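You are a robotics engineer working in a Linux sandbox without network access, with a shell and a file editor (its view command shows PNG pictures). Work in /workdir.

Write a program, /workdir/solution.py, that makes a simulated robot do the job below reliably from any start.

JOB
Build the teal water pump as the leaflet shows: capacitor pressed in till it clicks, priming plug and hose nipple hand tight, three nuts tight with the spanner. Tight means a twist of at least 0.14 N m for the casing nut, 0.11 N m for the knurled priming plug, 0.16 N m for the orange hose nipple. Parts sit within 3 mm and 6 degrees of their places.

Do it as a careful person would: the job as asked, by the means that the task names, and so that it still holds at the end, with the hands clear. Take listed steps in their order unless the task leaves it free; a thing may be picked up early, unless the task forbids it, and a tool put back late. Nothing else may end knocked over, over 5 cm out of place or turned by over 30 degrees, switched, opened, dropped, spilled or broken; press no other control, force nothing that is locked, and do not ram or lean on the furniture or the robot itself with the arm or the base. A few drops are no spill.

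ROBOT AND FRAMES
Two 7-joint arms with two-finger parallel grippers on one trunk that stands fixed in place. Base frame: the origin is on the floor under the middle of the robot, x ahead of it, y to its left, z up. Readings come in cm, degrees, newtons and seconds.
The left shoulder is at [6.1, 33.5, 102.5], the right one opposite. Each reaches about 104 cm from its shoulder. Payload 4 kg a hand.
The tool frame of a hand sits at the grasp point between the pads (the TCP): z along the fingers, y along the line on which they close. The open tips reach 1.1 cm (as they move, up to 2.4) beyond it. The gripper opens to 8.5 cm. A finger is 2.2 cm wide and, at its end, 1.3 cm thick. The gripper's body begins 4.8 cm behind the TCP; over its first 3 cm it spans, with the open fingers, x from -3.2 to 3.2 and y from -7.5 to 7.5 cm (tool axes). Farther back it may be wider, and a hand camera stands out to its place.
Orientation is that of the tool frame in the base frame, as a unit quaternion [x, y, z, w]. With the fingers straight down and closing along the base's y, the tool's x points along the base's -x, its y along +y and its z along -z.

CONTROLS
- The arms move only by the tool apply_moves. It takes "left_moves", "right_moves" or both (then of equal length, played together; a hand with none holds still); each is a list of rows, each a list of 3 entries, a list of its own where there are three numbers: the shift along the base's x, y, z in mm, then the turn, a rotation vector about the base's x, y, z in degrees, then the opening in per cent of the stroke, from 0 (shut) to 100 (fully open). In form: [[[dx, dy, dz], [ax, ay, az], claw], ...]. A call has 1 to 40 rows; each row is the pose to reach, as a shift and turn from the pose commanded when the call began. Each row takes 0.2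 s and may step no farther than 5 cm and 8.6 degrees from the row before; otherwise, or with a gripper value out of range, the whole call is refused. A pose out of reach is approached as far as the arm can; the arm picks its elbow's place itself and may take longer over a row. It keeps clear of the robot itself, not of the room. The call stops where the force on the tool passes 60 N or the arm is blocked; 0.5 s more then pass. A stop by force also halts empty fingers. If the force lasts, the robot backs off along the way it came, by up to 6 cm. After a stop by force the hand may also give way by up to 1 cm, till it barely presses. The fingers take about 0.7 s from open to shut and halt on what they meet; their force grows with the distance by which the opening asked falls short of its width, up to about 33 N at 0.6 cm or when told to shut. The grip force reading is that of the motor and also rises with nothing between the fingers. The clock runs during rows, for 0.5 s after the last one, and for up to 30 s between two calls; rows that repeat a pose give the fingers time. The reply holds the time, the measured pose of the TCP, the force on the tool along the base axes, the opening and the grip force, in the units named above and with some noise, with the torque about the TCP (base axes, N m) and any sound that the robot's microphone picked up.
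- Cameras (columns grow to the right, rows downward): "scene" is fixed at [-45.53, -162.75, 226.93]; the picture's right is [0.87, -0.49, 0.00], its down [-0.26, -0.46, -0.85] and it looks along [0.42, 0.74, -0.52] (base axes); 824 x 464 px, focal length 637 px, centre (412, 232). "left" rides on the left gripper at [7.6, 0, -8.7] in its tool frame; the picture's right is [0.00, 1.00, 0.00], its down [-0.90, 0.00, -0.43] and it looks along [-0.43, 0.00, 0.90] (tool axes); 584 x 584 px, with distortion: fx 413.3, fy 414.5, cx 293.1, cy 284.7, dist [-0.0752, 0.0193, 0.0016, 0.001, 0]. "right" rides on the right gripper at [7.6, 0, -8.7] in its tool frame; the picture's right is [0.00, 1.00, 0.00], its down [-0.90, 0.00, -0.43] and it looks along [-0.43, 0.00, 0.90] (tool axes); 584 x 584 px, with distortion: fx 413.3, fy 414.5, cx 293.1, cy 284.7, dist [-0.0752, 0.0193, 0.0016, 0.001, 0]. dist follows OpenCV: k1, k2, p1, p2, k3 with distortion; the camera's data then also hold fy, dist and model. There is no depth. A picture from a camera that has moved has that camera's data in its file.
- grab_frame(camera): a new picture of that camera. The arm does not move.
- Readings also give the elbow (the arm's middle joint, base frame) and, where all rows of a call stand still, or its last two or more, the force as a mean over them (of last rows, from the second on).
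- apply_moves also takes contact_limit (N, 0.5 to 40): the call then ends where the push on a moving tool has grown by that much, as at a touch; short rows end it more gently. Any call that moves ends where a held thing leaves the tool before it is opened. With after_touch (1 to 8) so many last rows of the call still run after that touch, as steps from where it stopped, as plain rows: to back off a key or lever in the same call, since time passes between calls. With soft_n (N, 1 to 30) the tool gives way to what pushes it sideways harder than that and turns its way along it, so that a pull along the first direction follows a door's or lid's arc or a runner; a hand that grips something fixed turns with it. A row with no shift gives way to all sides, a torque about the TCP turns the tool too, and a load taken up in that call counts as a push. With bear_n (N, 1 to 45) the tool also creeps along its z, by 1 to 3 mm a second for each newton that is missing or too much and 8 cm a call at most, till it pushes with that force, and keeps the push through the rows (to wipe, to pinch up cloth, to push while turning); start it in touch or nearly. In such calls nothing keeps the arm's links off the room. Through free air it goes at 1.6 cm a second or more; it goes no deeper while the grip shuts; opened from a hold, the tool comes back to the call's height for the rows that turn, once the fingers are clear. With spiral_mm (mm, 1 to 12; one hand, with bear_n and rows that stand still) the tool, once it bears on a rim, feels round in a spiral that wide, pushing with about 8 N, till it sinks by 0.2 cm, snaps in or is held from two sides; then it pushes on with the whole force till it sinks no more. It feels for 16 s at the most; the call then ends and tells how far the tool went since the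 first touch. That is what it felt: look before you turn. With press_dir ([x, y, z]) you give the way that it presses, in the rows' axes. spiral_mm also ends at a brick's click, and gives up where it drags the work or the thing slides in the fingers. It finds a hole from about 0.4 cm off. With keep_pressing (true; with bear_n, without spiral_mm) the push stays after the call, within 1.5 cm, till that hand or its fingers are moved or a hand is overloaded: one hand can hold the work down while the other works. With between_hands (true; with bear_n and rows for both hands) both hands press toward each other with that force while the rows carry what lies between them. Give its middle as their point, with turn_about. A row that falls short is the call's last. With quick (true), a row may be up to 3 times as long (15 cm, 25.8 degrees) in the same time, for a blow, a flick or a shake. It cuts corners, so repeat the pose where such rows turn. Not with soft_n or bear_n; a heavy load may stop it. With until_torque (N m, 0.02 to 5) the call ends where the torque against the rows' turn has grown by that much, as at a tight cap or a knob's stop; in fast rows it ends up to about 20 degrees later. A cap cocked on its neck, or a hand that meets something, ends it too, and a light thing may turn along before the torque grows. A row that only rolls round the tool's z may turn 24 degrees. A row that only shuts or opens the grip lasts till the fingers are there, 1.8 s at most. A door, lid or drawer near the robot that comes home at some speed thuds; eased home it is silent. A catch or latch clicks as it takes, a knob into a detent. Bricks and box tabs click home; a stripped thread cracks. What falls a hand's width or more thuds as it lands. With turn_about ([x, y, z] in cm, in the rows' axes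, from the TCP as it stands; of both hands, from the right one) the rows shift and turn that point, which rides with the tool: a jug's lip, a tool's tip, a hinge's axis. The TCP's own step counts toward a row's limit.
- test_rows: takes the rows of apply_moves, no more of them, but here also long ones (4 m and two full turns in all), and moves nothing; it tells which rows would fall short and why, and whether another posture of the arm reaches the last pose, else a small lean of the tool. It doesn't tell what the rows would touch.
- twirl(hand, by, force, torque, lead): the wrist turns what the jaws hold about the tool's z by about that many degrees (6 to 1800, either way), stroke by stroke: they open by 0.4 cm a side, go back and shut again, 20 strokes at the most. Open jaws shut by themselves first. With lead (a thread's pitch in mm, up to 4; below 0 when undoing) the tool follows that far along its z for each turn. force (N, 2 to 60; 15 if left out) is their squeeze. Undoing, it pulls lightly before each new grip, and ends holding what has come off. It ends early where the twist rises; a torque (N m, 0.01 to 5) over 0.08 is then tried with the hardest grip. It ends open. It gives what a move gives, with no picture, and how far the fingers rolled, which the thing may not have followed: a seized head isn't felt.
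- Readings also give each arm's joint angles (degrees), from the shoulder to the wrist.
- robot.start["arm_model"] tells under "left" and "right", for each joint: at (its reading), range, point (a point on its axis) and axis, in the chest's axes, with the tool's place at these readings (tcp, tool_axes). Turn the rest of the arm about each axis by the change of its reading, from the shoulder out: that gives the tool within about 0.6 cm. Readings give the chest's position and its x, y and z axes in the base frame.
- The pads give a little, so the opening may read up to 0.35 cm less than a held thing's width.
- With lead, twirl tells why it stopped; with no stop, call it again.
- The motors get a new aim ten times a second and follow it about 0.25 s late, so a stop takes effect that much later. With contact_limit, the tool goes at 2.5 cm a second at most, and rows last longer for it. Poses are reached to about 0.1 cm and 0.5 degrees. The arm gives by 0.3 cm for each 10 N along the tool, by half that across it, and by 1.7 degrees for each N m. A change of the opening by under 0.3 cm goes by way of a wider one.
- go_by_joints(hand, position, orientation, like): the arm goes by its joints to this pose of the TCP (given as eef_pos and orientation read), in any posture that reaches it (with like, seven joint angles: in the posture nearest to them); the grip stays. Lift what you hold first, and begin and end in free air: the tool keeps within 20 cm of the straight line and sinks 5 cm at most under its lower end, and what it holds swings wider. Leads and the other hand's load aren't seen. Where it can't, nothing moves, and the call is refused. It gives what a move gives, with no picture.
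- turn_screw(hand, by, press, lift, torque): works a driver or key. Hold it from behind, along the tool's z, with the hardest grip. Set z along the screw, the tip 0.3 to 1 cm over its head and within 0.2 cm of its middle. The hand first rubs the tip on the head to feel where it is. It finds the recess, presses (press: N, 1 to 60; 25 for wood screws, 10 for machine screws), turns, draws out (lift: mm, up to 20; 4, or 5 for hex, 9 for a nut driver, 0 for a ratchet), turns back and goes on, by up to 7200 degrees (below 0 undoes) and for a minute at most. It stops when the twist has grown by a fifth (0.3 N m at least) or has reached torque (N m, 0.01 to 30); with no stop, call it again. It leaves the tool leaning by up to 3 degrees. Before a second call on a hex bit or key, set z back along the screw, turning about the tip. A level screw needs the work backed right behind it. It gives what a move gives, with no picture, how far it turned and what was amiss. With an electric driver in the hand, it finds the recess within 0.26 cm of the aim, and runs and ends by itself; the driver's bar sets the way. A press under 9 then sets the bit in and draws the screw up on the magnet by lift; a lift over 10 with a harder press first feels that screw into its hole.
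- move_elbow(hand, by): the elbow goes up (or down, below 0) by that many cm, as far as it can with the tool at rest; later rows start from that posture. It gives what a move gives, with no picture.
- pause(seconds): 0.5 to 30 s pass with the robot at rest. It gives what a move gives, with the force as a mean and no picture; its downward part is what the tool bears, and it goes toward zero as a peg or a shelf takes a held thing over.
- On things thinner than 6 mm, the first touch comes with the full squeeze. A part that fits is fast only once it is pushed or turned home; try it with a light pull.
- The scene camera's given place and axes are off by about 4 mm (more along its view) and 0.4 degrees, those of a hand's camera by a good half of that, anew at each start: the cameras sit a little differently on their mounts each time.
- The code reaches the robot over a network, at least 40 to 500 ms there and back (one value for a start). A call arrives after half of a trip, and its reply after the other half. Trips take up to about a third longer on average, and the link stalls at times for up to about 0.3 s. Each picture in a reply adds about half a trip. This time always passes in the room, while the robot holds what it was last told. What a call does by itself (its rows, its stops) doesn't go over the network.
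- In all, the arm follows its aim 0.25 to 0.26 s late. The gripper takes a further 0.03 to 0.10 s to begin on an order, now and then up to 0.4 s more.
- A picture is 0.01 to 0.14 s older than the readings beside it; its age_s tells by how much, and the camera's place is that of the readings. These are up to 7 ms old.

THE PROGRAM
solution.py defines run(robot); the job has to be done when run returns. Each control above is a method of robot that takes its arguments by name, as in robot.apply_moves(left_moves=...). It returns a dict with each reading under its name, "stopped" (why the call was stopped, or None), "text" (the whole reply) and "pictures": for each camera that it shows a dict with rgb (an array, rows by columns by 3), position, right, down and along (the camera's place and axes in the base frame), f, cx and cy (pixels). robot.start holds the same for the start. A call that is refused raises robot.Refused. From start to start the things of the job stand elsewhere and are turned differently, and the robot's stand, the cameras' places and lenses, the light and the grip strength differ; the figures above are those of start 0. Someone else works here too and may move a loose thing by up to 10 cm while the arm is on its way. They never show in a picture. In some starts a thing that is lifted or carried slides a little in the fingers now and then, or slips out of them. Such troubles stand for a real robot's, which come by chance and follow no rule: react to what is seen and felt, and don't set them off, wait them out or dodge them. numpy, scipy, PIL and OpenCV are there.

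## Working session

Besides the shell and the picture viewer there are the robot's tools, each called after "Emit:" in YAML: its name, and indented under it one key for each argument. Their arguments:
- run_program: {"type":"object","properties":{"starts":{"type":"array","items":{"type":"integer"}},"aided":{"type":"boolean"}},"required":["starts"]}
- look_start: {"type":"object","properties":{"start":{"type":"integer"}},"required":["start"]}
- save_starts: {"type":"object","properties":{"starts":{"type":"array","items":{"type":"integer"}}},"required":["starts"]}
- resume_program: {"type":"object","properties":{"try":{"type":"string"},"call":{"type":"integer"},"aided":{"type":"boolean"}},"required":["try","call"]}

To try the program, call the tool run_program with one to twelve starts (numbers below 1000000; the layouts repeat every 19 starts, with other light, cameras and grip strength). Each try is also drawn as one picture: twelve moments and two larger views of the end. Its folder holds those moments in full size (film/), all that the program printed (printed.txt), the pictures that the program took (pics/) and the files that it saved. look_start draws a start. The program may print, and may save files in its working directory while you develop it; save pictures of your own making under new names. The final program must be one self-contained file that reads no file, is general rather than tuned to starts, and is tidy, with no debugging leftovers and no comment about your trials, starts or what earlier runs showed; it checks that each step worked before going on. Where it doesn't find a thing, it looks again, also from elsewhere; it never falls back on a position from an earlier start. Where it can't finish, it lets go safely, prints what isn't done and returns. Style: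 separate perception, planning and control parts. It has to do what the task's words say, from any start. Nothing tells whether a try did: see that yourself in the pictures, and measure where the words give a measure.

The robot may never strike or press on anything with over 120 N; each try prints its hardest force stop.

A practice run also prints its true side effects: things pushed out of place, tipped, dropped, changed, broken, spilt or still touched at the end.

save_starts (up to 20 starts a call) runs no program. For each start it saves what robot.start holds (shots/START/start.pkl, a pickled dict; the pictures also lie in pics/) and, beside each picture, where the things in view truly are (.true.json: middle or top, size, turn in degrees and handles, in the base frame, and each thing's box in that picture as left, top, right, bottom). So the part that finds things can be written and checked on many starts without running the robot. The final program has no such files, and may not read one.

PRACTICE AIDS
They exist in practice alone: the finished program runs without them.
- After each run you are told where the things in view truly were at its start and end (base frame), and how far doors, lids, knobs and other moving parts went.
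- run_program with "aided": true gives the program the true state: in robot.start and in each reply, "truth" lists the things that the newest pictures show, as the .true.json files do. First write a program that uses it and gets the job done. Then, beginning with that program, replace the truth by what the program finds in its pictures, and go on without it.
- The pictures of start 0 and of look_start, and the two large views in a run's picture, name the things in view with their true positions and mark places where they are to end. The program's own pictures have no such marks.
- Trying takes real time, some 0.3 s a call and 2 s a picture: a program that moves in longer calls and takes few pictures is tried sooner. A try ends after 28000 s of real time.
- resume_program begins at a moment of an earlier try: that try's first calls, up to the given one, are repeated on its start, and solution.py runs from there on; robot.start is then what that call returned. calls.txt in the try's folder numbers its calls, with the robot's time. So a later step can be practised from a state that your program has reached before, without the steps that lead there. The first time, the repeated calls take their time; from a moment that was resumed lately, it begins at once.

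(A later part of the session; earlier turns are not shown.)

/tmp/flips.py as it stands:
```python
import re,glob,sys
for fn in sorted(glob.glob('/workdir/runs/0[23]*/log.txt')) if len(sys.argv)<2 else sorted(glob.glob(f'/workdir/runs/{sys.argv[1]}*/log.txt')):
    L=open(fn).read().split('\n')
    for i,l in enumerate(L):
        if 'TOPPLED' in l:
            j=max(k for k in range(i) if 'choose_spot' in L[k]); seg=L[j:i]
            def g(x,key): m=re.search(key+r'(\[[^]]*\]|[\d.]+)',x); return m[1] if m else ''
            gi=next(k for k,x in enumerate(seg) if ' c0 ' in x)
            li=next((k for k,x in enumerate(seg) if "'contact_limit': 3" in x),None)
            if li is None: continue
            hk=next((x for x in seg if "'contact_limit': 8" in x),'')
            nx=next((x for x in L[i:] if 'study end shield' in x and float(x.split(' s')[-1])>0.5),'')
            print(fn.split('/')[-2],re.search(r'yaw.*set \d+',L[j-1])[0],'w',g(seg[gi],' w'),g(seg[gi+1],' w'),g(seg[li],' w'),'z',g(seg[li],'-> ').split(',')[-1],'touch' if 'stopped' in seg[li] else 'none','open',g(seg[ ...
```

Emit:
run_program:
  starts: [0,1,2,3,4,5,6,7,8,9,10,15]
  aided: true

```text
start 0: the program ran to its end; ended at 259 s after 109 calls; force stops 0; side effects: none; picture: runs/035_start0/film.png
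truly, at the start (base frame, cm): teal pump housing middle [74.6, 29.9, 81.4], turned -90.0 degrees; pump rotor middle [80.2, 56.5, 82.3], turned -95.0 degrees; pump bearing middle [57.4, 43.0, 75.5], turned -96.0 degrees; end shield middle [74.0, 43.7, 75.3], turned -87.0 degrees; red gasket middle [58.3, 52.1, 76.1], turned -96.0 degrees; shaft seal middle [56.8, 37.0, 75.7], turned -96.0 degrees; brass impeller middle [56.1, 30.0, 75.7], turned -96.0 degrees; teal pump casing middle [80.5, 14.8, 77.1], turned -101.0 degrees; pump capacitor middle [68.5, 6.2, 78.7], turned -90.0 degrees; casing nut middle [60.9, 19.8, 75.5], turned -82.0 degrees; casing nut middle [61.5, 15.3, 75.5], turned -82.0 degrees; casing nut middle [62.1, 10.8, 75.5], turned -82.0 degrees; knurled priming plug middle [68.5, 19.9, 76.1], turned -90.0 degrees; orange hose nipple middle [68.5, 13.5, 77.2], turned -90.0 degrees; pump parts board middle [57.3, 42.2, 75.0], turned -96.0 degrees; spanner middle [55.3, 9.4, 75.8], turned -92.0 degrees
truly, at the end (base frame, cm): teal pump housing middle [72.2, 30.2, 81.4], turned -90.0 degrees; pump rotor middle [73.7, 30.1, 83.7], turned -94.0 degrees; pump bearing middle [57.4, 43.0, 75.5], turned -96.0 degrees; end shield middle [75.0, 44.0, 75.3], turned -85.0 degrees; red gasket middle [58.3, 52.1, 76.1], turned -96.0 degrees; shaft seal middle [56.8, 37.0, 75.7], turned -96.0 degrees; brass impeller middle [56.1, 30.0, 75.7], turned -96.0 degrees; teal pump casing middle [80.5, 14.8, 77.1], turned -101.0 degrees; pump capacitor middle [68.5, 6.2, 78.7], turned -90.0 degrees; casing nut middle [60.9, 19.8, 75.5], turned -82.0 degrees; casing nut middle [62.1, 10.8, 75.5], turned -82.0 degrees; knurled priming plug middle [68.5, 19.9, 76.1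], turned -90.0 degrees; orange hose nipple middle [68.5, 13.5, 77.2], turned -90.0 degrees; rotor rest middle [80.0, 56.4, 75.3], turned -95.0 degrees; pump parts board middle [57.3, 42.2, 75.0], turned -96.0 degrees; leaflet middle [98.8, 32.6, 87.2], turned -89.0 degrees
upset: the fingers did not close on it
upset: the fingers did not close on it
upset: the fingers did not close on it
rss 331 real 450 calls 109 t 259.0 cpu 55

start 1: the program ran to its end; ended at 601 s after 223 calls; force stops 0; side effects: none; picture: runs/035_start1/film.png
truly, at the start (base frame, cm): teal pump housing middle [76.6, 29.7, 81.4], turned -90.0 degrees; pump rotor middle [72.4, 55.5, 82.3], turned -82.0 degrees; pump bearing middle [56.2, 42.8, 75.5], turned -87.0 degrees; end shield middle [71.0, 43.2, 75.3], turned -92.0 degrees; red gasket middle [55.8, 52.0, 76.1], turned -87.0 degrees; shaft seal middle [56.5, 36.8, 75.7], turned -87.0 degrees; brass impeller middle [56.8, 29.8, 75.7], turned -87.0 degrees; teal pump casing middle [83.2, 14.4, 77.1], turned -94.0 degrees; pump capacitor middle [71.5, 3.0, 78.7], turned -89.0 degrees; casing nut middle [62.6, 19.6, 75.5], turned -93.0 degrees; casing nut middle [62.4, 15.1, 75.5], turned -93.0 degrees; casing nut middle [62.1, 10.6, 75.5], turned -93.0 degrees; knurled priming plug middle [71.2, 16.7, 76.1], turned -89.0 degrees; orange hose nipple middle [71.3, 10.3, 77.2], turned -89.0 degrees; pump parts board middle [56.2, 42.0, 75.0], turned -87.0 degrees; left rim clip middle [56.8, -63.0, 74.8], turned to 110.0 degrees (shut 0.0, open 110.0)
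truly, at the end (base frame, cm): teal pump housing middle [78.9, 30.2, 81.4], turned -90.0 degrees; pump bearing middle [56.2, 42.8, 75.5], turned -87.0 degrees; end shield middle [68.7, 47.0, 75.3], turned -91.0 degrees; red gasket middle [55.8, 52.0, 76.1], turned -87.0 degrees; shaft seal middle [56.5, 36.8, 75.7], turned -87.0 degrees; brass impeller middle [56.8, 29.8, 75.7], turned -87.0 degrees; teal pump casing middle [83.2, 14.4, 77.1], turned -94.0 degrees; pump capacitor middle [71.5, 3.0, 78.7], turned -89.0 degrees; orange hose nipple middle [71.3, 10.3, 77.2], turned -89.0 degrees; rotor rest middle [72.3, 55.5, 75.3], turned -82.0 degrees; pump parts board middle [56.2, 42.0, 75.0], turned -87.0 degrees; nut holder middle [62.4, 15.1, 74.7], turned -93.0 degrees; leaflet middle [100.9, 31.2, 87.2], turned -90.0 degrees; fittings holder middle [71.3, 9.5, 74.9], turned -89.0 degrees; spanner rest middle [53.1, 8.3, 74.8], turned -80.0 degrees; spanner middle [53.1, 8.3, 75.8], turned -80.0 degrees
truly, parts that move: left rim clip turns from 0 (shut) to 110 (open) degrees: 110 at the start, 110 to 110 on the way, 110 at the end
upset: the fingers did not close on it
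upset: it was not where it had been
upset: the fingers did not close on it
rss 302 real 830 calls 223 t 600.9 cpu 93

start 2: the program ran to its end; ended at 240 s after 104 calls; force stops 0; side effects: none; picture: runs/035_start2/film.png
truly, at the start (base frame, cm): teal pump housing middle [75.3, 30.2, 81.4], turned -87.0 degrees; pump rotor middle [84.1, 44.6, 82.3], turned -123.0 degrees; pump bearing middle [57.0, 45.9, 75.5], turned -89.0 degrees; end shield middle [70.7, 44.9, 75.3], turned -95.0 degrees; red gasket middle [56.9, 55.1, 76.1], turned -89.0 degrees; shaft seal middle [57.1, 39.9, 75.7], turned -89.0 degrees; brass impeller middle [57.2, 32.9, 75.7], turned -89.0 degrees; teal pump casing middle [80.8, 11.6, 77.1], turned -70.0 degrees; pump capacitor middle [67.7, 3.4, 78.7], turned -90.0 degrees; casing nut middle [61.5, 15.4, 75.5], turned -90.0 degrees; casing nut middle [61.5, 10.9, 75.5], turned -90.0 degrees; knurled priming plug middle [67.8, 17.1, 76.1], turned -90.0 degrees; orange hose nipple middle [67.8, 10.7, 77.2], turned -90.0 degrees; left rim clip middle [56.8, -63.0, 74.8], turned to 110.0 degrees (shut 0.0, open 110.0); pump parts board middle [57.0, 45.1, 75.0], turned -89.0 degrees; front guard middle [62.0, -72.0, 76.8], turned -90.0 degrees
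truly, at the end (base frame, cm): teal pump housing middle [72.4, 30.1, 81.4], turned -89.0 degrees; pump rotor middle [73.9, 30.1, 83.7], turned -123.0 degrees; pump bearing middle [57.0, 45.9, 75.5], turned -89.0 degrees; end shield middle [72.1, 43.7, 75.3], turned -95.0 degrees; shaft seal middle [57.1, 39.9, 75.7], turned -89.0 degrees; brass impeller middle [57.2, 32.9, 75.7], turned -89.0 degrees; teal pump casing middle [80.8, 11.6, 77.1], turned -70.0 degrees; pump capacitor middle [67.7, 3.4, 78.7], turned -90.0 degrees; casing nut middle [61.5, 10.9, 75.5], turned -90.0 degrees; orange hose nipple middle [67.8, 10.7, 77.2], turned -90.0 degrees; rotor rest middle [83.9, 44.5, 75.3], turned -123.0 degrees; pump parts board middle [57.0, 45.1, 75.0], turned -89.0 degrees; leaflet middle [101.0, 32.4, 87.2], turned -92.0 degrees; fittings holder middle [67.8, 9.9, 74.9], turned -90.0 degrees; nut holder middle [61.5, 10.9, 74.7], turned -90.0 degrees; spanner rest middle [54.6, 13.6, 74.8], turned -75.0 degrees
truly, parts that move: left rim clip turns from 0 (shut) to 110 (open) degrees: 110 at the start, 110 to 110 on the way, 110 at the end
upset: a move was cut short
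upset: it was not where it had been
upset: the fingers did not close on it
rss 263 real 426 calls 104 t 240.3 cpu 44

start 3: the program ran to its end; ended at 475 s after 189 calls; force stops 0; side effects: pm shield is still touched; picture: runs/035_start3/film.png
truly, at the start (base frame, cm): teal pump housing middle [77.5, 31.2, 81.4], turned -91.0 degrees; pump rotor middle [73.8, 56.0, 82.3], turned -83.0 degrees; pump bearing middle [57.4, 41.5, 75.5], turned -93.0 degrees; end shield middle [71.8, 44.7, 75.3], turned -90.0 degrees; red gasket middle [57.9, 50.7, 76.1], turned -93.0 degrees; shaft seal middle [57.1, 35.5, 75.7], turned -93.0 degrees; brass impeller middle [56.7, 28.6, 75.7], turned -93.0 degrees; teal pump casing middle [81.0, 8.3, 77.1], turned -77.0 degrees; pump capacitor middle [69.0, 2.6, 78.7], turned -86.0 degrees; casing nut middle [60.8, 13.8, 75.5], turned -90.0 degrees; casing nut middle [60.8, 9.3, 75.5], turned -90.0 degrees; casing nut middle [60.8, 4.8, 75.5], turned -90.0 degrees; knurled priming plug middle [68.1, 16.2, 76.1], turned -86.0 degrees; orange hose nipple middle [68.5, 9.8, 77.2], turned -86.0 degrees; pump parts board middle [57.4, 40.7, 75.0], turned -93.0 degrees; spanner middle [52.4, 12.4, 75.8], turned -95.0 degrees
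truly, at the end (base frame, cm): teal pump housing middle [72.4, 30.4, 81.4], turned -90.0 degrees; end shield middle [74.5, 44.3, 82.1], turned 81.0 degrees; shaft seal middle [56.7, 35.6, 75.7], turned -92.0 degrees; brass impeller middle [56.5, 28.6, 75.7], turned -92.0 degrees; teal pump casing middle [81.0, 8.3, 77.1], turned -77.0 degrees; pump capacitor middle [69.0, 2.6, 78.7], turned -86.0 degrees; casing nut middle [60.8, 13.8, 75.5], turned -90.0 degrees; casing nut middle [60.8, 9.3, 75.5], turned -90.0 degrees; casing nut middle [60.8, 4.8, 75.5], turned -90.0 degrees; knurled priming plug middle [68.1, 16.2, 76.1], turned -86.0 degrees; orange hose nipple middle [68.5, 9.8, 77.2], turned -86.0 degrees; pump parts board middle [56.9, 40.8, 75.0], turned -92.0 degrees; leaflet middle [101.5, 27.4, 87.2], turned -89.0 degrees; fittings holder middle [68.6, 9.0, 74.9], turned -86.0 degrees; nut holder middle [60.8, 9.3, 74.7], turned -90.0 degrees; spanner rest middle [52.4, 12.4, 74.8], turned -95.0 degrees
upset: it slipped out of the fingers
upset: it has shifted in the fingers
upset: it has shifted in the fingers
rss 356 real 724 calls 189 t 475.4 cpu 84

start 4: the program ran to its end; ended at 1292 s after 506 calls; force stops 0; side effects: none; picture: runs/035_start4/film.png
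truly, at the start (base frame, cm): teal pump housing middle [81.0, 30.3, 81.4], turned -84.0 degrees; pump rotor middle [70.9, 56.6, 82.3], turned -71.0 degrees; pump bearing middle [58.6, 40.6, 75.5], turned -88.0 degrees; end shield middle [71.8, 44.7, 75.3], turned -90.0 degrees; red gasket middle [58.4, 49.8, 76.1], turned -88.0 degrees; shaft seal middle [58.8, 34.6, 75.7], turned -88.0 degrees; brass impeller middle [59.0, 27.6, 75.7], turned -88.0 degrees; teal pump casing middle [80.7, 7.4, 77.1], turned -77.0 degrees; pump capacitor middle [67.2, 7.0, 78.7], turned -93.0 degrees; casing nut middle [61.5, 17.2, 75.5], turned -90.0 degrees; knurled priming plug middle [67.8, 20.7, 76.1], turned -93.0 degrees; orange hose nipple middle [67.5, 14.3, 77.2], turned -93.0 degrees; pump parts board middle [58.6, 39.8, 75.0], turned -88.0 degrees; left rim clip middle [56.8, -63.0, 74.8], turned to 110.0 degrees (shut 0.0, open 110.0); rotor rest middle [70.9, 56.6, 75.3], turned -71.0 degrees; front guard middle [62.0, -72.0, 76.8], turned -90.0 degrees
truly, at the end (base frame, cm): teal pump housing middle [72.5, 30.3, 81.4], turned -90.0 degrees; pump rotor middle [74.0, 30.3, 83.7], turned -72.0 degrees; pump bearing middle [58.6, 40.6, 75.5], turned -88.0 degrees; end shield middle [78.6, 48.2, 79.6], turned -96.0 degrees; red gasket middle [58.4, 49.8, 76.1], turned -88.0 degrees; shaft seal middle [58.8, 34.6, 75.7], turned -88.0 degrees; brass impeller middle [59.0, 27.6, 75.7], turned -88.0 degrees; teal pump casing middle [80.7, 7.4, 77.1], turned -77.0 degrees; pump capacitor middle [67.2, 7.0, 78.7], turned -93.0 degrees; knurled priming plug middle [67.8, 20.7, 76.1], turned -93.0 degrees; orange hose nipple middle [67.5, 14.3, 77.2], turned -93.0 degrees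; nut holder middle [61.5, 12.7, 74.7], turned -90.0 degrees; fittings holder middle [67.5, 13.5, 74.9], turned -93.0 degrees; pump parts board middle [58.6, 39.8, 75.0], turned -88.0 degrees; spanner middle [55.4, 8.9, 75.8], turned -95.0 degrees; spanner rest middle [55.4, 8.9, 74.8], turned -95.0 degrees
truly, parts that move: left rim clip turns from 0 (shut) to 110 (open) degrees: 110 at the start, 110 to 110 on the way, 110 at the end
upset: the fingers did not close on it
again: the end shield is not to be found
again: the end shield is not to be found
again: the end shield is not to be found
rss 421 real 2052 calls 505 t 1287.7 cpu 552

start 5: the program ran to its end; ended at 272 s after 105 calls; force stops 0; side effects: none; picture: runs/035_start5/film.png
truly, at the start (base frame, cm): teal pump housing middle [75.6, 30.1, 81.4], turned -86.0 degrees; pump rotor middle [82.8, 52.4, 82.3], turned -98.0 degrees; pump bearing middle [58.5, 42.2, 75.5], turned -90.0 degrees; end shield middle [71.8, 44.7, 75.3], turned -90.0 degrees; red gasket middle [58.5, 51.4, 76.1], turned -90.0 degrees; shaft seal middle [58.5, 36.2, 75.7], turned -90.0 degrees; brass impeller middle [58.5, 29.2, 75.7], turned -90.0 degrees; teal pump casing middle [82.4, 14.0, 77.1], turned -81.0 degrees; pump capacitor middle [69.3, 4.0, 78.7], turned -83.0 degrees; casing nut middle [60.2, 10.2, 75.5], turned -85.0 degrees; casing nut middle [60.6, 5.7, 75.5], turned -85.0 degrees; knurled priming plug middle [67.7, 17.6, 76.1], turned -83.0 degrees; orange hose nipple middle [68.5, 11.2, 77.2], turned -83.0 degrees; pump parts board middle [58.5, 41.4, 75.0], turned -90.0 degrees; spanner middle [52.3, 15.2, 75.8], turned -99.0 degrees; spanner rest middle [52.3, 15.2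, 74.8], turned -99.0 degrees
truly, at the end (base frame, cm): teal pump housing middle [72.3, 30.3, 81.4], turned -90.0 degrees; pump bearing middle [58.5, 42.2, 75.5], turned -90.0 degrees; end shield middle [78.1, 58.5, 76.0], turned 159.0 degrees; red gasket middle [58.5, 51.4, 76.1], turned -90.0 degrees; shaft seal middle [58.5, 36.2, 75.7], turned -90.0 degrees; brass impeller middle [58.5, 29.2, 75.7], turned -90.0 degrees; teal pump casing middle [82.4, 14.0, 77.1], turned -81.0 degrees; pump capacitor middle [69.3, 4.0, 78.7], turned -83.0 degrees; casing nut middle [60.2, 10.2, 75.5], turned -85.0 degrees; orange hose nipple middle [68.5, 11.2, 77.2], turned -83.0 degrees; rotor rest middle [82.6, 52.1, 75.3], turned -98.0 degrees; pump parts board middle [58.5, 41.4, 75.0], turned -90.0 degrees; black test lead middle [62.4, -29.2, 74.2]; red test lead middle [62.4, -21.2, 74.2]
upset: the fingers did not close on it
upset: it was not where it had been
upset: it slipped out of the fingers
rss 394 real 448 calls 104 t 271.5 cpu 45

start 6: the program ran to its end; ended at 1397 s after 550 calls; force stops 0; side effects: none; picture: runs/035_start6/film.png
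truly, at the start (base frame, cm): teal pump housing middle [74.5, 31.2, 81.4], turned -88.0 degrees; pump rotor middle [83.6, 49.0, 82.3], turned -63.0 degrees; pump bearing middle [57.4, 44.7, 75.5], turned -89.0 degrees; end shield middle [71.8, 44.7, 75.3], turned -90.0 degrees; red gasket middle [57.1, 53.9, 76.1], turned -89.0 degrees; shaft seal middle [57.5, 38.7, 75.7], turned -89.0 degrees; brass impeller middle [57.7, 31.7, 75.7], turned -89.0 degrees; teal pump casing middle [80.7, 9.4, 77.1], turned -87.0 degrees; pump capacitor middle [68.9, 2.3, 78.7], turned -93.0 degrees; casing nut middle [62.4, 23.0, 75.5], turned -95.0 degrees; casing nut middle [62.0, 18.5, 75.5], turned -95.0 degrees; casing nut middle [61.6, 14.0, 75.5], turned -95.0 degrees; knurled priming plug middle [69.7, 15.9, 76.1], turned -93.0 degrees; orange hose nipple middle [69.3, 9.5, 77.2], turned -93.0 degrees; pump parts board middle [57.4, 43.9, 75.0], turned -89.0 degrees; left rim clip middle [56.8, -63.0, 74.8], turned to 110.0 degrees (shut 0.0, open 110.0)
truly, at the end (base frame, cm): teal pump housing middle [72.3, 30.6, 81.4], turned -89.0 degrees; pump bearing middle [57.2, 44.7, 75.5], turned -88.0 degrees; end shield middle [76.3, 47.9, 79.6], turned -91.0 degrees; red gasket middle [56.7, 54.1, 76.1], turned -91.0 degrees; brass impeller middle [57.7, 31.7, 75.7], turned -89.0 degrees; teal pump casing middle [80.7, 9.4, 77.1], turned -87.0 degrees; pump capacitor middle [68.9, 2.3, 78.7], turned -93.0 degrees; orange hose nipple middle [69.3, 9.5, 77.2], turned -93.0 degrees; pump parts board middle [57.3, 43.9, 75.0], turned -88.0 degrees; rotor rest middle [83.4, 48.9, 75.3], turned -64.0 degrees; leaflet middle [100.8, 32.8, 87.2], turned -92.0 degrees; nut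 holder middle [62.0, 18.5, 74.7], turned -95.0 degrees; black test lead middle [62.4, -29.2, 74.2]; spanner middle [53.7, 17.2, 75.8], turned -92.0 degrees; spanner rest middle [53.7, 17.2, 74.8], turned -92.0 degrees; red test lead middle [62.4, -21.2, 74.2]
truly, parts that move: left rim clip turns from 0 (shut) to 110 (open) degrees: 110 at the start, 110 to 110 on the way, 110 at the end
again: the end shield is not to be found
again: the end shield is not to be found
again: the end shield is not to be found
rss 408 real 2055 calls 550 t 1378.4 cpu 416

start 7: the program ran to its end; ended at 282 s after 121 calls; force stops 0; side effects: none; picture: runs/035_start7/film.png
truly, at the start (base frame, cm): teal pump housing middle [75.1, 30.7, 81.4], turned -94.0 degrees; pump rotor middle [84.8, 55.2, 82.3], turned -70.0 degrees; pump bearing middle [56.3, 43.4, 75.5], turned -88.0 degrees; end shield middle [70.5, 45.4, 75.3], turned -87.0 degrees; red gasket middle [56.0, 52.6, 76.1], turned -88.0 degrees; shaft seal middle [56.4, 37.4, 75.7], turned -88.0 degrees; brass impeller middle [56.6, 30.4, 75.7], turned -88.0 degrees; teal pump casing middle [81.2, 14.6, 77.1], turned -107.0 degrees; pump capacitor middle [69.4, 5.3, 78.7], turned -81.0 degrees; casing nut middle [60.7, 17.1, 75.5], turned -86.0 degrees; casing nut middle [61.1, 12.6, 75.5], turned -86.0 degrees; casing nut middle [61.4, 8.1, 75.5], turned -86.0 degrees; knurled priming plug middle [67.2, 18.8, 76.1], turned -81.0 degrees; orange hose nipple middle [68.3, 12.5, 77.2], turned -81.0 degrees; spanner middle [54.1, 11.3, 75.8], turned -81.0 degrees; spanner rest middle [54.1, 11.3, 74.8], turned -81.0 degrees
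truly, at the end (base frame, cm): teal pump housing middle [72.3, 30.2, 81.4], turned -90.0 degrees; red gasket middle [56.0, 52.6, 76.1], turned -88.0 degrees; shaft seal middle [56.4, 37.4, 75.7], turned -88.0 degrees; brass impeller middle [56.6, 30.4, 75.7], turned -88.0 degrees; teal pump casing middle [81.2, 14.6, 77.1], turned -107.0 degrees; pump capacitor middle [69.4, 5.3, 78.7], turned -81.0 degrees; casing nut middle [60.7, 17.1, 75.5], turned -86.0 degrees; casing nut middle [61.1, 12.6, 75.5], turned -86.0 degrees; casing nut middle [61.4, 8.1, 75.5], turned -86.0 degrees; knurled priming plug middle [67.2, 18.8, 76.1], turned -81.0 degrees; orange hose nipple middle [68.3, 12.5, 77.2], turned -81.0 degrees; spanner middle [54.1, 11.3, 75.8], turned -81.0 degrees; spanner rest middle [54.1, 11.3, 74.8], turned -81.0 degrees; nut holder middle [61.1, 12.6, 74.7], turned -86.0 degrees; fittings holder middle [68.4, 11.7, 74.9], turned -81.0 degrees; red test lead middle [62.4, -5.2, 74.2]
upset: the fingers did not close on it
upset: it was not where it had been
upset: it lies out of the arm's reach
rss 288 real 484 calls 121 t 281.6 cpu 58

start 8: the program ran to its end; ended at 267 s after 107 calls; force stops 0; side effects: pm shield is still touched; picture: runs/035_start8/film.png
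truly, at the start (base frame, cm): teal pump housing middle [76.1, 30.5, 81.4], turned -95.0 degrees; pump rotor middle [85.3, 50.4, 82.3], turned -107.0 degrees; pump bearing middle [55.5, 40.8, 75.5], turned -94.0 degrees; end shield middle [71.3, 48.5, 75.3], turned -113.0 degrees; red gasket middle [56.2, 49.9, 76.1], turned -94.0 degrees; shaft seal middle [55.1, 34.8, 75.7], turned -94.0 degrees; brass impeller middle [54.6, 27.8, 75.7], turned -94.0 degrees; teal pump casing middle [80.7, 10.1, 77.1], turned -82.0 degrees; pump capacitor middle [69.7, 4.1, 78.7], turned -83.0 degrees; casing nut middle [62.0, 18.8, 75.5], turned -91.0 degrees; casing nut middle [61.9, 14.3, 75.5], turned -91.0 degrees; casing nut middle [61.9, 9.8, 75.5], turned -91.0 degrees; knurled priming plug middle [68.1, 17.7, 76.1], turned -83.0 degrees; orange hose nipple middle [68.9, 11.4, 77.2], turned -83.0 degrees; pump parts board middle [55.5, 40.0, 75.0], turned -94.0 degrees; spanner middle [56.3, 4.7, 75.8], turned -92.0 degrees
truly, at the end (base frame, cm): teal pump housing middle [72.3, 30.1, 81.4], turned -90.0 degrees; end shield middle [72.9, 50.3, 75.3], turned -111.0 degrees; red gasket middle [56.2, 49.9, 76.1], turned -94.0 degrees; brass impeller middle [54.6, 27.8, 75.7], turned -94.0 degrees; teal pump casing middle [80.7, 10.1, 77.1], turned -82.0 degrees; pump capacitor middle [69.7, 4.1, 78.7], turned -83.0 degrees; orange hose nipple middle [68.9, 11.4, 77.2], turned -83.0 degrees; rotor rest middle [85.1, 50.3, 75.3], turned -107.0 degrees; pump parts board middle [55.5, 40.0, 75.0], turned -94.0 degrees; leaflet middle [102.0, 32.3, 87.2], turned -90.0 degrees; nut holder middle [61.9, 14.3, 74.7], turned -91.0 degrees; fittings holder middle [69.0, 10.6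, 74.9], turned -83.0 degrees; black test lead middle [62.4, -29.2, 74.2]; red test lead middle [62.4, -21.2, 74.2]
upset: the fingers did not close on it
upset: it was not where it had been
upset: a move was cut short
rss 269 real 434 calls 107 t 267.3 cpu 40

start 9: the program ran to its end; ended at 1071 s after 405 calls; force stops 0; side effects: none; picture: runs/035_start9/film.png
truly, at the start (base frame, cm): teal pump housing middle [73.0, 30.4, 81.4], turned -87.0 degrees; pump rotor middle [83.0, 51.7, 82.3], turned -93.0 degrees; pump bearing middle [55.6, 42.2, 75.5], turned -94.0 degrees; end shield middle [71.8, 44.7, 75.3], turned -90.0 degrees; red gasket middle [56.2, 51.4, 76.1], turned -94.0 degrees; shaft seal middle [55.3, 36.2, 75.7], turned -94.0 degrees; brass impeller middle [54.9, 29.2, 75.7], turned -94.0 degrees; teal pump casing middle [80.3, 13.1, 77.1], turned -101.0 degrees; pump capacitor middle [68.8, 6.0, 78.7], turned -83.0 degrees; knurled priming plug middle [67.2, 19.6, 76.1], turned -83.0 degrees; orange hose nipple middle [67.9, 13.3, 77.2], turned -83.0 degrees; pump parts board middle [55.6, 41.4, 75.0], turned -94.0 degrees; left rim clip middle [56.8, -63.0, 74.8], turned to 110.0 degrees (shut 0.0, open 110.0); front guard middle [62.0, -72.0, 76.8], turned -90.0 degrees; black test lead middle [62.4, -29.2, 74.2]; rotor rest middle [83.0, 51.7, 75.3], turned -93.0 degrees
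truly, at the end (base frame, cm): teal pump housing middle [79.0, 30.4, 81.4], turned -89.0 degrees; end shield middle [75.2, 54.0, 76.4], turned -97.0 degrees; red gasket middle [56.0, 51.4, 76.1], turned -94.0 degrees; brass impeller middle [54.9, 29.2, 75.7], turned -94.0 degrees; teal pump casing middle [80.3, 13.1, 77.1], turned -101.0 degrees; pump capacitor middle [68.8, 6.0, 78.7], turned -83.0 degrees; orange hose nipple middle [67.9, 13.3, 77.2], turned -83.0 degrees; rotor rest middle [83.1, 51.7, 75.3], turned -94.0 degrees; pump parts board middle [55.6, 41.4, 75.0], turned -94.0 degrees; leaflet middle [100.8, 32.5, 87.2], turned -93.0 degrees; fittings holder middle [68.0, 12.5, 74.9], turned -83.0 degrees; black test lead middle [62.4, -29.2, 74.2]; nut holder middle [61.4, 12.6, 74.7], turned -89.0 degrees; red test lead middle [62.4, -21.2, 74.2]
truly, parts that move: left rim clip turns from 0 (shut) to 110 (open) degrees: 110 at the start, 110 to 110 on the way, 110 at the end
upset: it slipped out of the fingers
upset: it slipped out of the fingers
upset: it slipped out of the fingers
upset: the fingers did not close on it
rss 403 real 1480 calls 405 t 1070.4 cpu 168

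start 10: the program ran to its end; ended at 1415 s after 588 calls; force stops 0; side effects: none; picture: runs/035_start10/film.png
truly, at the start (base frame, cm): teal pump housing middle [76.6, 29.7, 81.4], turned -90.0 degrees; pump rotor middle [84.5, 49.6, 82.3], turned -118.0 degrees; pump bearing middle [56.9, 42.2, 75.5], turned -98.0 degrees; end shield middle [71.8, 44.7, 75.3], turned -90.0 degrees; red gasket middle [58.2, 51.3, 76.1], turned -98.0 degrees; shaft seal middle [56.1, 36.3, 75.7], turned -98.0 degrees; brass impeller middle [55.1, 29.3, 75.7], turned -98.0 degrees; teal pump casing middle [80.9, 13.5, 77.1], turned -96.0 degrees; pump capacitor middle [68.0, 5.2, 78.7], turned -88.0 degrees; casing nut middle [61.5, 17.2, 75.5], turned -90.0 degrees; casing nut middle [61.5, 12.7, 75.5], turned -90.0 degrees; casing nut middle [61.5, 8.2, 75.5], turned -90.0 degrees; knurled priming plug middle [67.5, 18.9, 76.1], turned -88.0 degrees; orange hose nipple middle [67.7, 12.5, 77.2], turned -88.0 degrees; spanner middle [54.6, 11.0, 75.8], turned -106.0 degrees; spanner rest middle [54.6, 11.0, 74.8], turned -106.0 degrees
truly, at the end (base frame, cm): teal pump housing middle [72.5, 30.3, 81.4], turned -90.0 degrees; pump rotor middle [73.9, 30.3, 83.7], turned -118.0 degrees; pump bearing middle [56.9, 42.2, 75.5], turned -98.0 degrees; red gasket middle [56.6, 51.8, 76.1], turned -97.0 degrees; shaft seal middle [56.0, 36.2, 75.7], turned -98.0 degrees; brass impeller middle [55.1, 29.3, 75.7], turned -98.0 degrees; teal pump casing middle [80.9, 13.5, 77.1], turned -96.0 degrees; pump capacitor middle [68.0, 5.2, 78.7], turned -88.0 degrees; casing nut middle [61.5, 17.2, 75.5], turned -90.0 degrees; casing nut middle [61.5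, 12.7, 75.5], turned -90.0 degrees; casing nut middle [61.5, 8.2, 75.5], turned -90.0 degrees; knurled priming plug middle [67.5, 18.9, 76.1], turned -88.0 degrees; orange hose nipple middle [67.7, 12.5, 77.2], turned -88.0 degrees; nut holder middle [61.5, 12.7, 74.7], turned -90.0 degrees; spanner middle [54.6, 11.0, 75.8], turned -106.0 degrees; fittings holder middle [67.7, 11.7, 74.9], turned -88.0 degrees
upset: it slipped out of the fingers
upset: the fingers did not close on it
again: the end shield is not to be found
rss 405 real 2123 calls 587 t 1383.8 cpu 441

start 15: the program ran to its end; ended at 267 s after 110 calls; force stops 0; side effects: none; picture: runs/035_start15/film.png
truly, at the start (base frame, cm): teal pump housing middle [77.5, 31.1, 81.4], turned -87.0 degrees; pump rotor middle [74.0, 55.4, 82.3], turned -93.0 degrees; pump bearing middle [57.1, 46.1, 75.5], turned -91.0 degrees; end shield middle [71.8, 44.7, 75.3], turned -90.0 degrees; red gasket middle [57.3, 55.3, 76.1], turned -91.0 degrees; shaft seal middle [57.0, 40.1, 75.7], turned -91.0 degrees; brass impeller middle [56.8, 33.1, 75.7], turned -91.0 degrees; teal pump casing middle [82.2, 15.3, 77.1], turned -88.0 degrees; pump capacitor middle [68.3, 3.2, 78.7], turned -92.0 degrees; casing nut middle [61.5, 24.5, 75.5], turned -84.0 degrees; casing nut middle [62.0, 20.0, 75.5], turned -84.0 degrees; casing nut middle [62.5, 15.6, 75.5], turned -84.0 degrees; knurled priming plug middle [68.7, 16.9, 76.1], turned -92.0 degrees; orange hose nipple middle [68.5, 10.5, 77.2], turned -92.0 degrees; pump parts board middle [57.1, 45.3, 75.0], turned -91.0 degrees; left rim clip middle [56.8, -63.0, 74.8], turned to 110.0 degrees (shut 0.0, open 110.0)
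truly, at the end (base frame, cm): teal pump housing middle [72.2, 30.4, 81.4], turned -90.0 degrees; pump rotor middle [73.6, 30.4, 83.7], turned -94.0 degrees; end shield middle [71.8, 44.6, 75.3], turned -90.0 degrees; red gasket middle [57.3, 55.3, 76.1], turned -91.0 degrees; shaft seal middle [57.0, 40.1, 75.7], turned -91.0 degrees; brass impeller middle [56.8, 33.1, 75.7], turned -91.0 degrees; teal pump casing middle [82.2, 15.3, 77.1], turned -88.0 degrees; pump capacitor middle [68.3, 3.2, 78.7], turned -92.0 degrees; casing nut middle [61.5, 24.5, 75.5], turned -84.0 degrees; casing nut middle [62.0, 20.0, 75.5], turned -84.0 degrees; knurled priming plug middle [68.7, 16.9, 76.1], turned -92.0 degrees; orange hose nipple middle [68.5, 10.5, 77.2], turned -92.0 degrees; rotor rest middle [73.8, 55.4, 75.3], turned -93.0 degrees; pump parts board middle [57.1, 45.3, 75.0], turned -91.0 degrees; nut holder middle [62.0, 20.0, 74.7], turned -84.0 degrees; spanner rest middle [54.1, 19.8, 74.8], turned -105.0 degrees
truly, parts that move: left rim clip turns from 0 (shut) to 110 (open) degrees: 110 at the start, 110 to 110 on the way, 110 at the end
upset: the fingers did not close on it
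upset: the fingers did not close on it
upset: the fingers did not close on it
rss 338 real 449 calls 110 t 267.0 cpu 55
```

```bash
cd /workdir; ls runs | tail -15; for s in 0 1 2 3 4 5 6 7 8 9 10 15; do echo "== $s"; grep -E "CASE|INJECT|GOT|CASEFAIL|TOPPLED" runs/035_start$s/log.txt | cut -c1-200 | head -20; done
```

```text
034_start109
034_start110
034_start111
035_start0
035_start1
035_start10
035_start15
035_start2
035_start3
035_start4
035_start5
035_start6
035_start7
035_start8
035_start9
== 0
CASE invert call 71 real 344
CASEFAIL GaveUp('upset goes on failing')
== 1
CASE toss call 74 real 373
CASEFAIL GaveUp('upset goes on failing')
== 2
CASE tossb call 74 real 347
CASEFAIL GaveUp('upset goes on failing')
== 3
CASE invert call 71 real 336
CASEFAIL GaveUp('upset goes on failing')
== 4
CASE toss call 71 real 344
INJECT toss
== 5
CASE tossb call 70 real 354
CASEFAIL GaveUp('upset goes on failing')
== 6
CASE invert call 70 real 332
    topple TOPPLED
INJECT invert
    topple TOPPLED
GOT (71.84,46.34,74.04) y56.0 l0.0 call 185
CASE toss call 185 real 702
INJECT toss
== 7
CASE toss call 73 real 351
CASEFAIL GaveUp('upset goes on failing')
== 8
CASE tossb call 77 real 363
CASEFAIL GaveUp('upset goes on failing')
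== 9
CASE invert call 70 real 374
    topple TOPPLED
INJECT invert
    topple TOPPLED
GOT (71.73,44.12,73.99) y-55.8 l0.0 call 224
CASE toss call 224 real 899
CASEFAIL GaveUp('upset goes on failing')
== 10
CASE toss call 74 real 364
    topple TOPPLED
INJECT toss
== 15
CASE invert call 75 real 345
CASEFAIL GaveUp('upset goes on failing')
```

```bash
cd /workdir; cat dev/e035.py; python3 /tmp/flips.py 035
```

```text
DEV['limit']=2050
def invert(job,thing):
    """from the boss grip, stands it on its edge and draws it over onto its back"""
    arm=job.arm; pose=thing.pose; clear=job.clear(7.7)
    g=Ground(job.maps[LEVEL_VIEWS],job.maps[LEVEL_VIEWS],job.bodies(thing),place(pose,SHIELD.body),job.bench)
    lifts_=[Lift(pose@Grip(4.15,2.08,-10).pose(np.zeros(3),yaw),4.15,80,0) for yaw in STUD_ANGLES]
    lift=min((l for l in lifts_ if arm.kinematics.can_descend(l.grasp,clear)),key=lambda l:abs(yaw_of(l.grasp)))
    spot=choose_spot(arm.kinematics,SHIELD,pose,lift,g,(),clear)
    arm.grip(lift.width+1.5); arm.travel(raised(lift.grasp,4.0),clear,[lift.grasp]); arm.settle(raised(lift.grasp,2.5),0.06,2)
    job.take(thing,pose,lift.grasp,lift.width,0.5)
    arm.travel(raised(spot,4.0),clear,[spot]); arm.settle(raised(spot,2.0),0.1,2); arm.lower(3.0,3,0.1)
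    job.part_with(); arm.grip(lift.width+1.5); job.topple(thing); arm.step(UP*4.0,pace=0.5); thing.shun=(); thing.misses=0
    log('INJECT invert')
def toss(job,thing,rng,near_board):
    arm=job.arm; job.fetch(thing,replace(GRIPS[SHIELD],tilt=-22,low=2.1))
    p=np.array([rng.uniform(66,69) if near_board else rng.uniform(70,75),rng.uniform(44,47),job.bench+rng.uniform(8.5,10)])
    pose=frame(p,hand_axes(rng.uniform(-15,15),80)); arm.travel(pose,job.clear(9),[pose]); arm.load=0
    job.part_with(); arm.follow([(pose,6.0)]*2+[(shifted(pose,[-4,0,2]),6.0),(shifted(pose,[-7,0,4]),6.0)]); arm.wait(1.5)
    job.lose(thing,shifted(thing.near,[-2,0,0])); log('INJECT toss')
def body(robot):
    k=which_start(robot) or 0; rng=np.random.default_rng(k)
    job=_make(robot); arm=job.arm; steps=job.steps()
    job.attempt(*steps[0]); job.attempt(*steps[2]); thing=job.thing(SHIELD)
    def get():
        job.tow(job.station)
        if not job.carried: job.fetch(thing,GRIPS[SHIELD])
    for n in range(6):
        if _time.time()-DEV['t0']>1330: break
        mode=('invert','toss','tossb')[(k+n)%3]
        log('CASE',mode,'call',DEV['n'],'real',round(_time.time()-DEV['t0']))
        def upset():
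            if job.carried: job.put_back()
            if thing.pose is None: job.recover(thing)
            invert(job,thing) if mode=='invert' else toss(job,thing,rng,mode=='tossb')
        try:
            DEV['last']; job.attempt('upset',upset,tries=3); job.withdraw()
            job.attempt('again',job.recover,thing,tries=5)
            log('GOT',fmt(thing.pose),'call',DEV['n'])
        except Exception as e:
            log('CASEFAIL',repr(e) if isinstance(e,(Failed,GaveUp)) else _tb.format_exc()); break
DEV['body']=body
035_start10 yaw -139 tilt 12 w3.5 set 80 w 3.42 3.42 3.42 z 78.99] touch open [0.13,0.46,-0.4] back [0.2,0.2,0.1] up [1.1,0.0,0.5]  hook [-0.8,-0.2,0.0] => (71.75,43.89,73.99) y55.6 l0.0Traceback (most recent call last):
  File "/tmp/flips.py", line 6, in <module>
    j=max(k for k in range(i) if 'choose_spot' in L[k]); seg=L[j:i]
ValueError: max() iterable argument is empty
```

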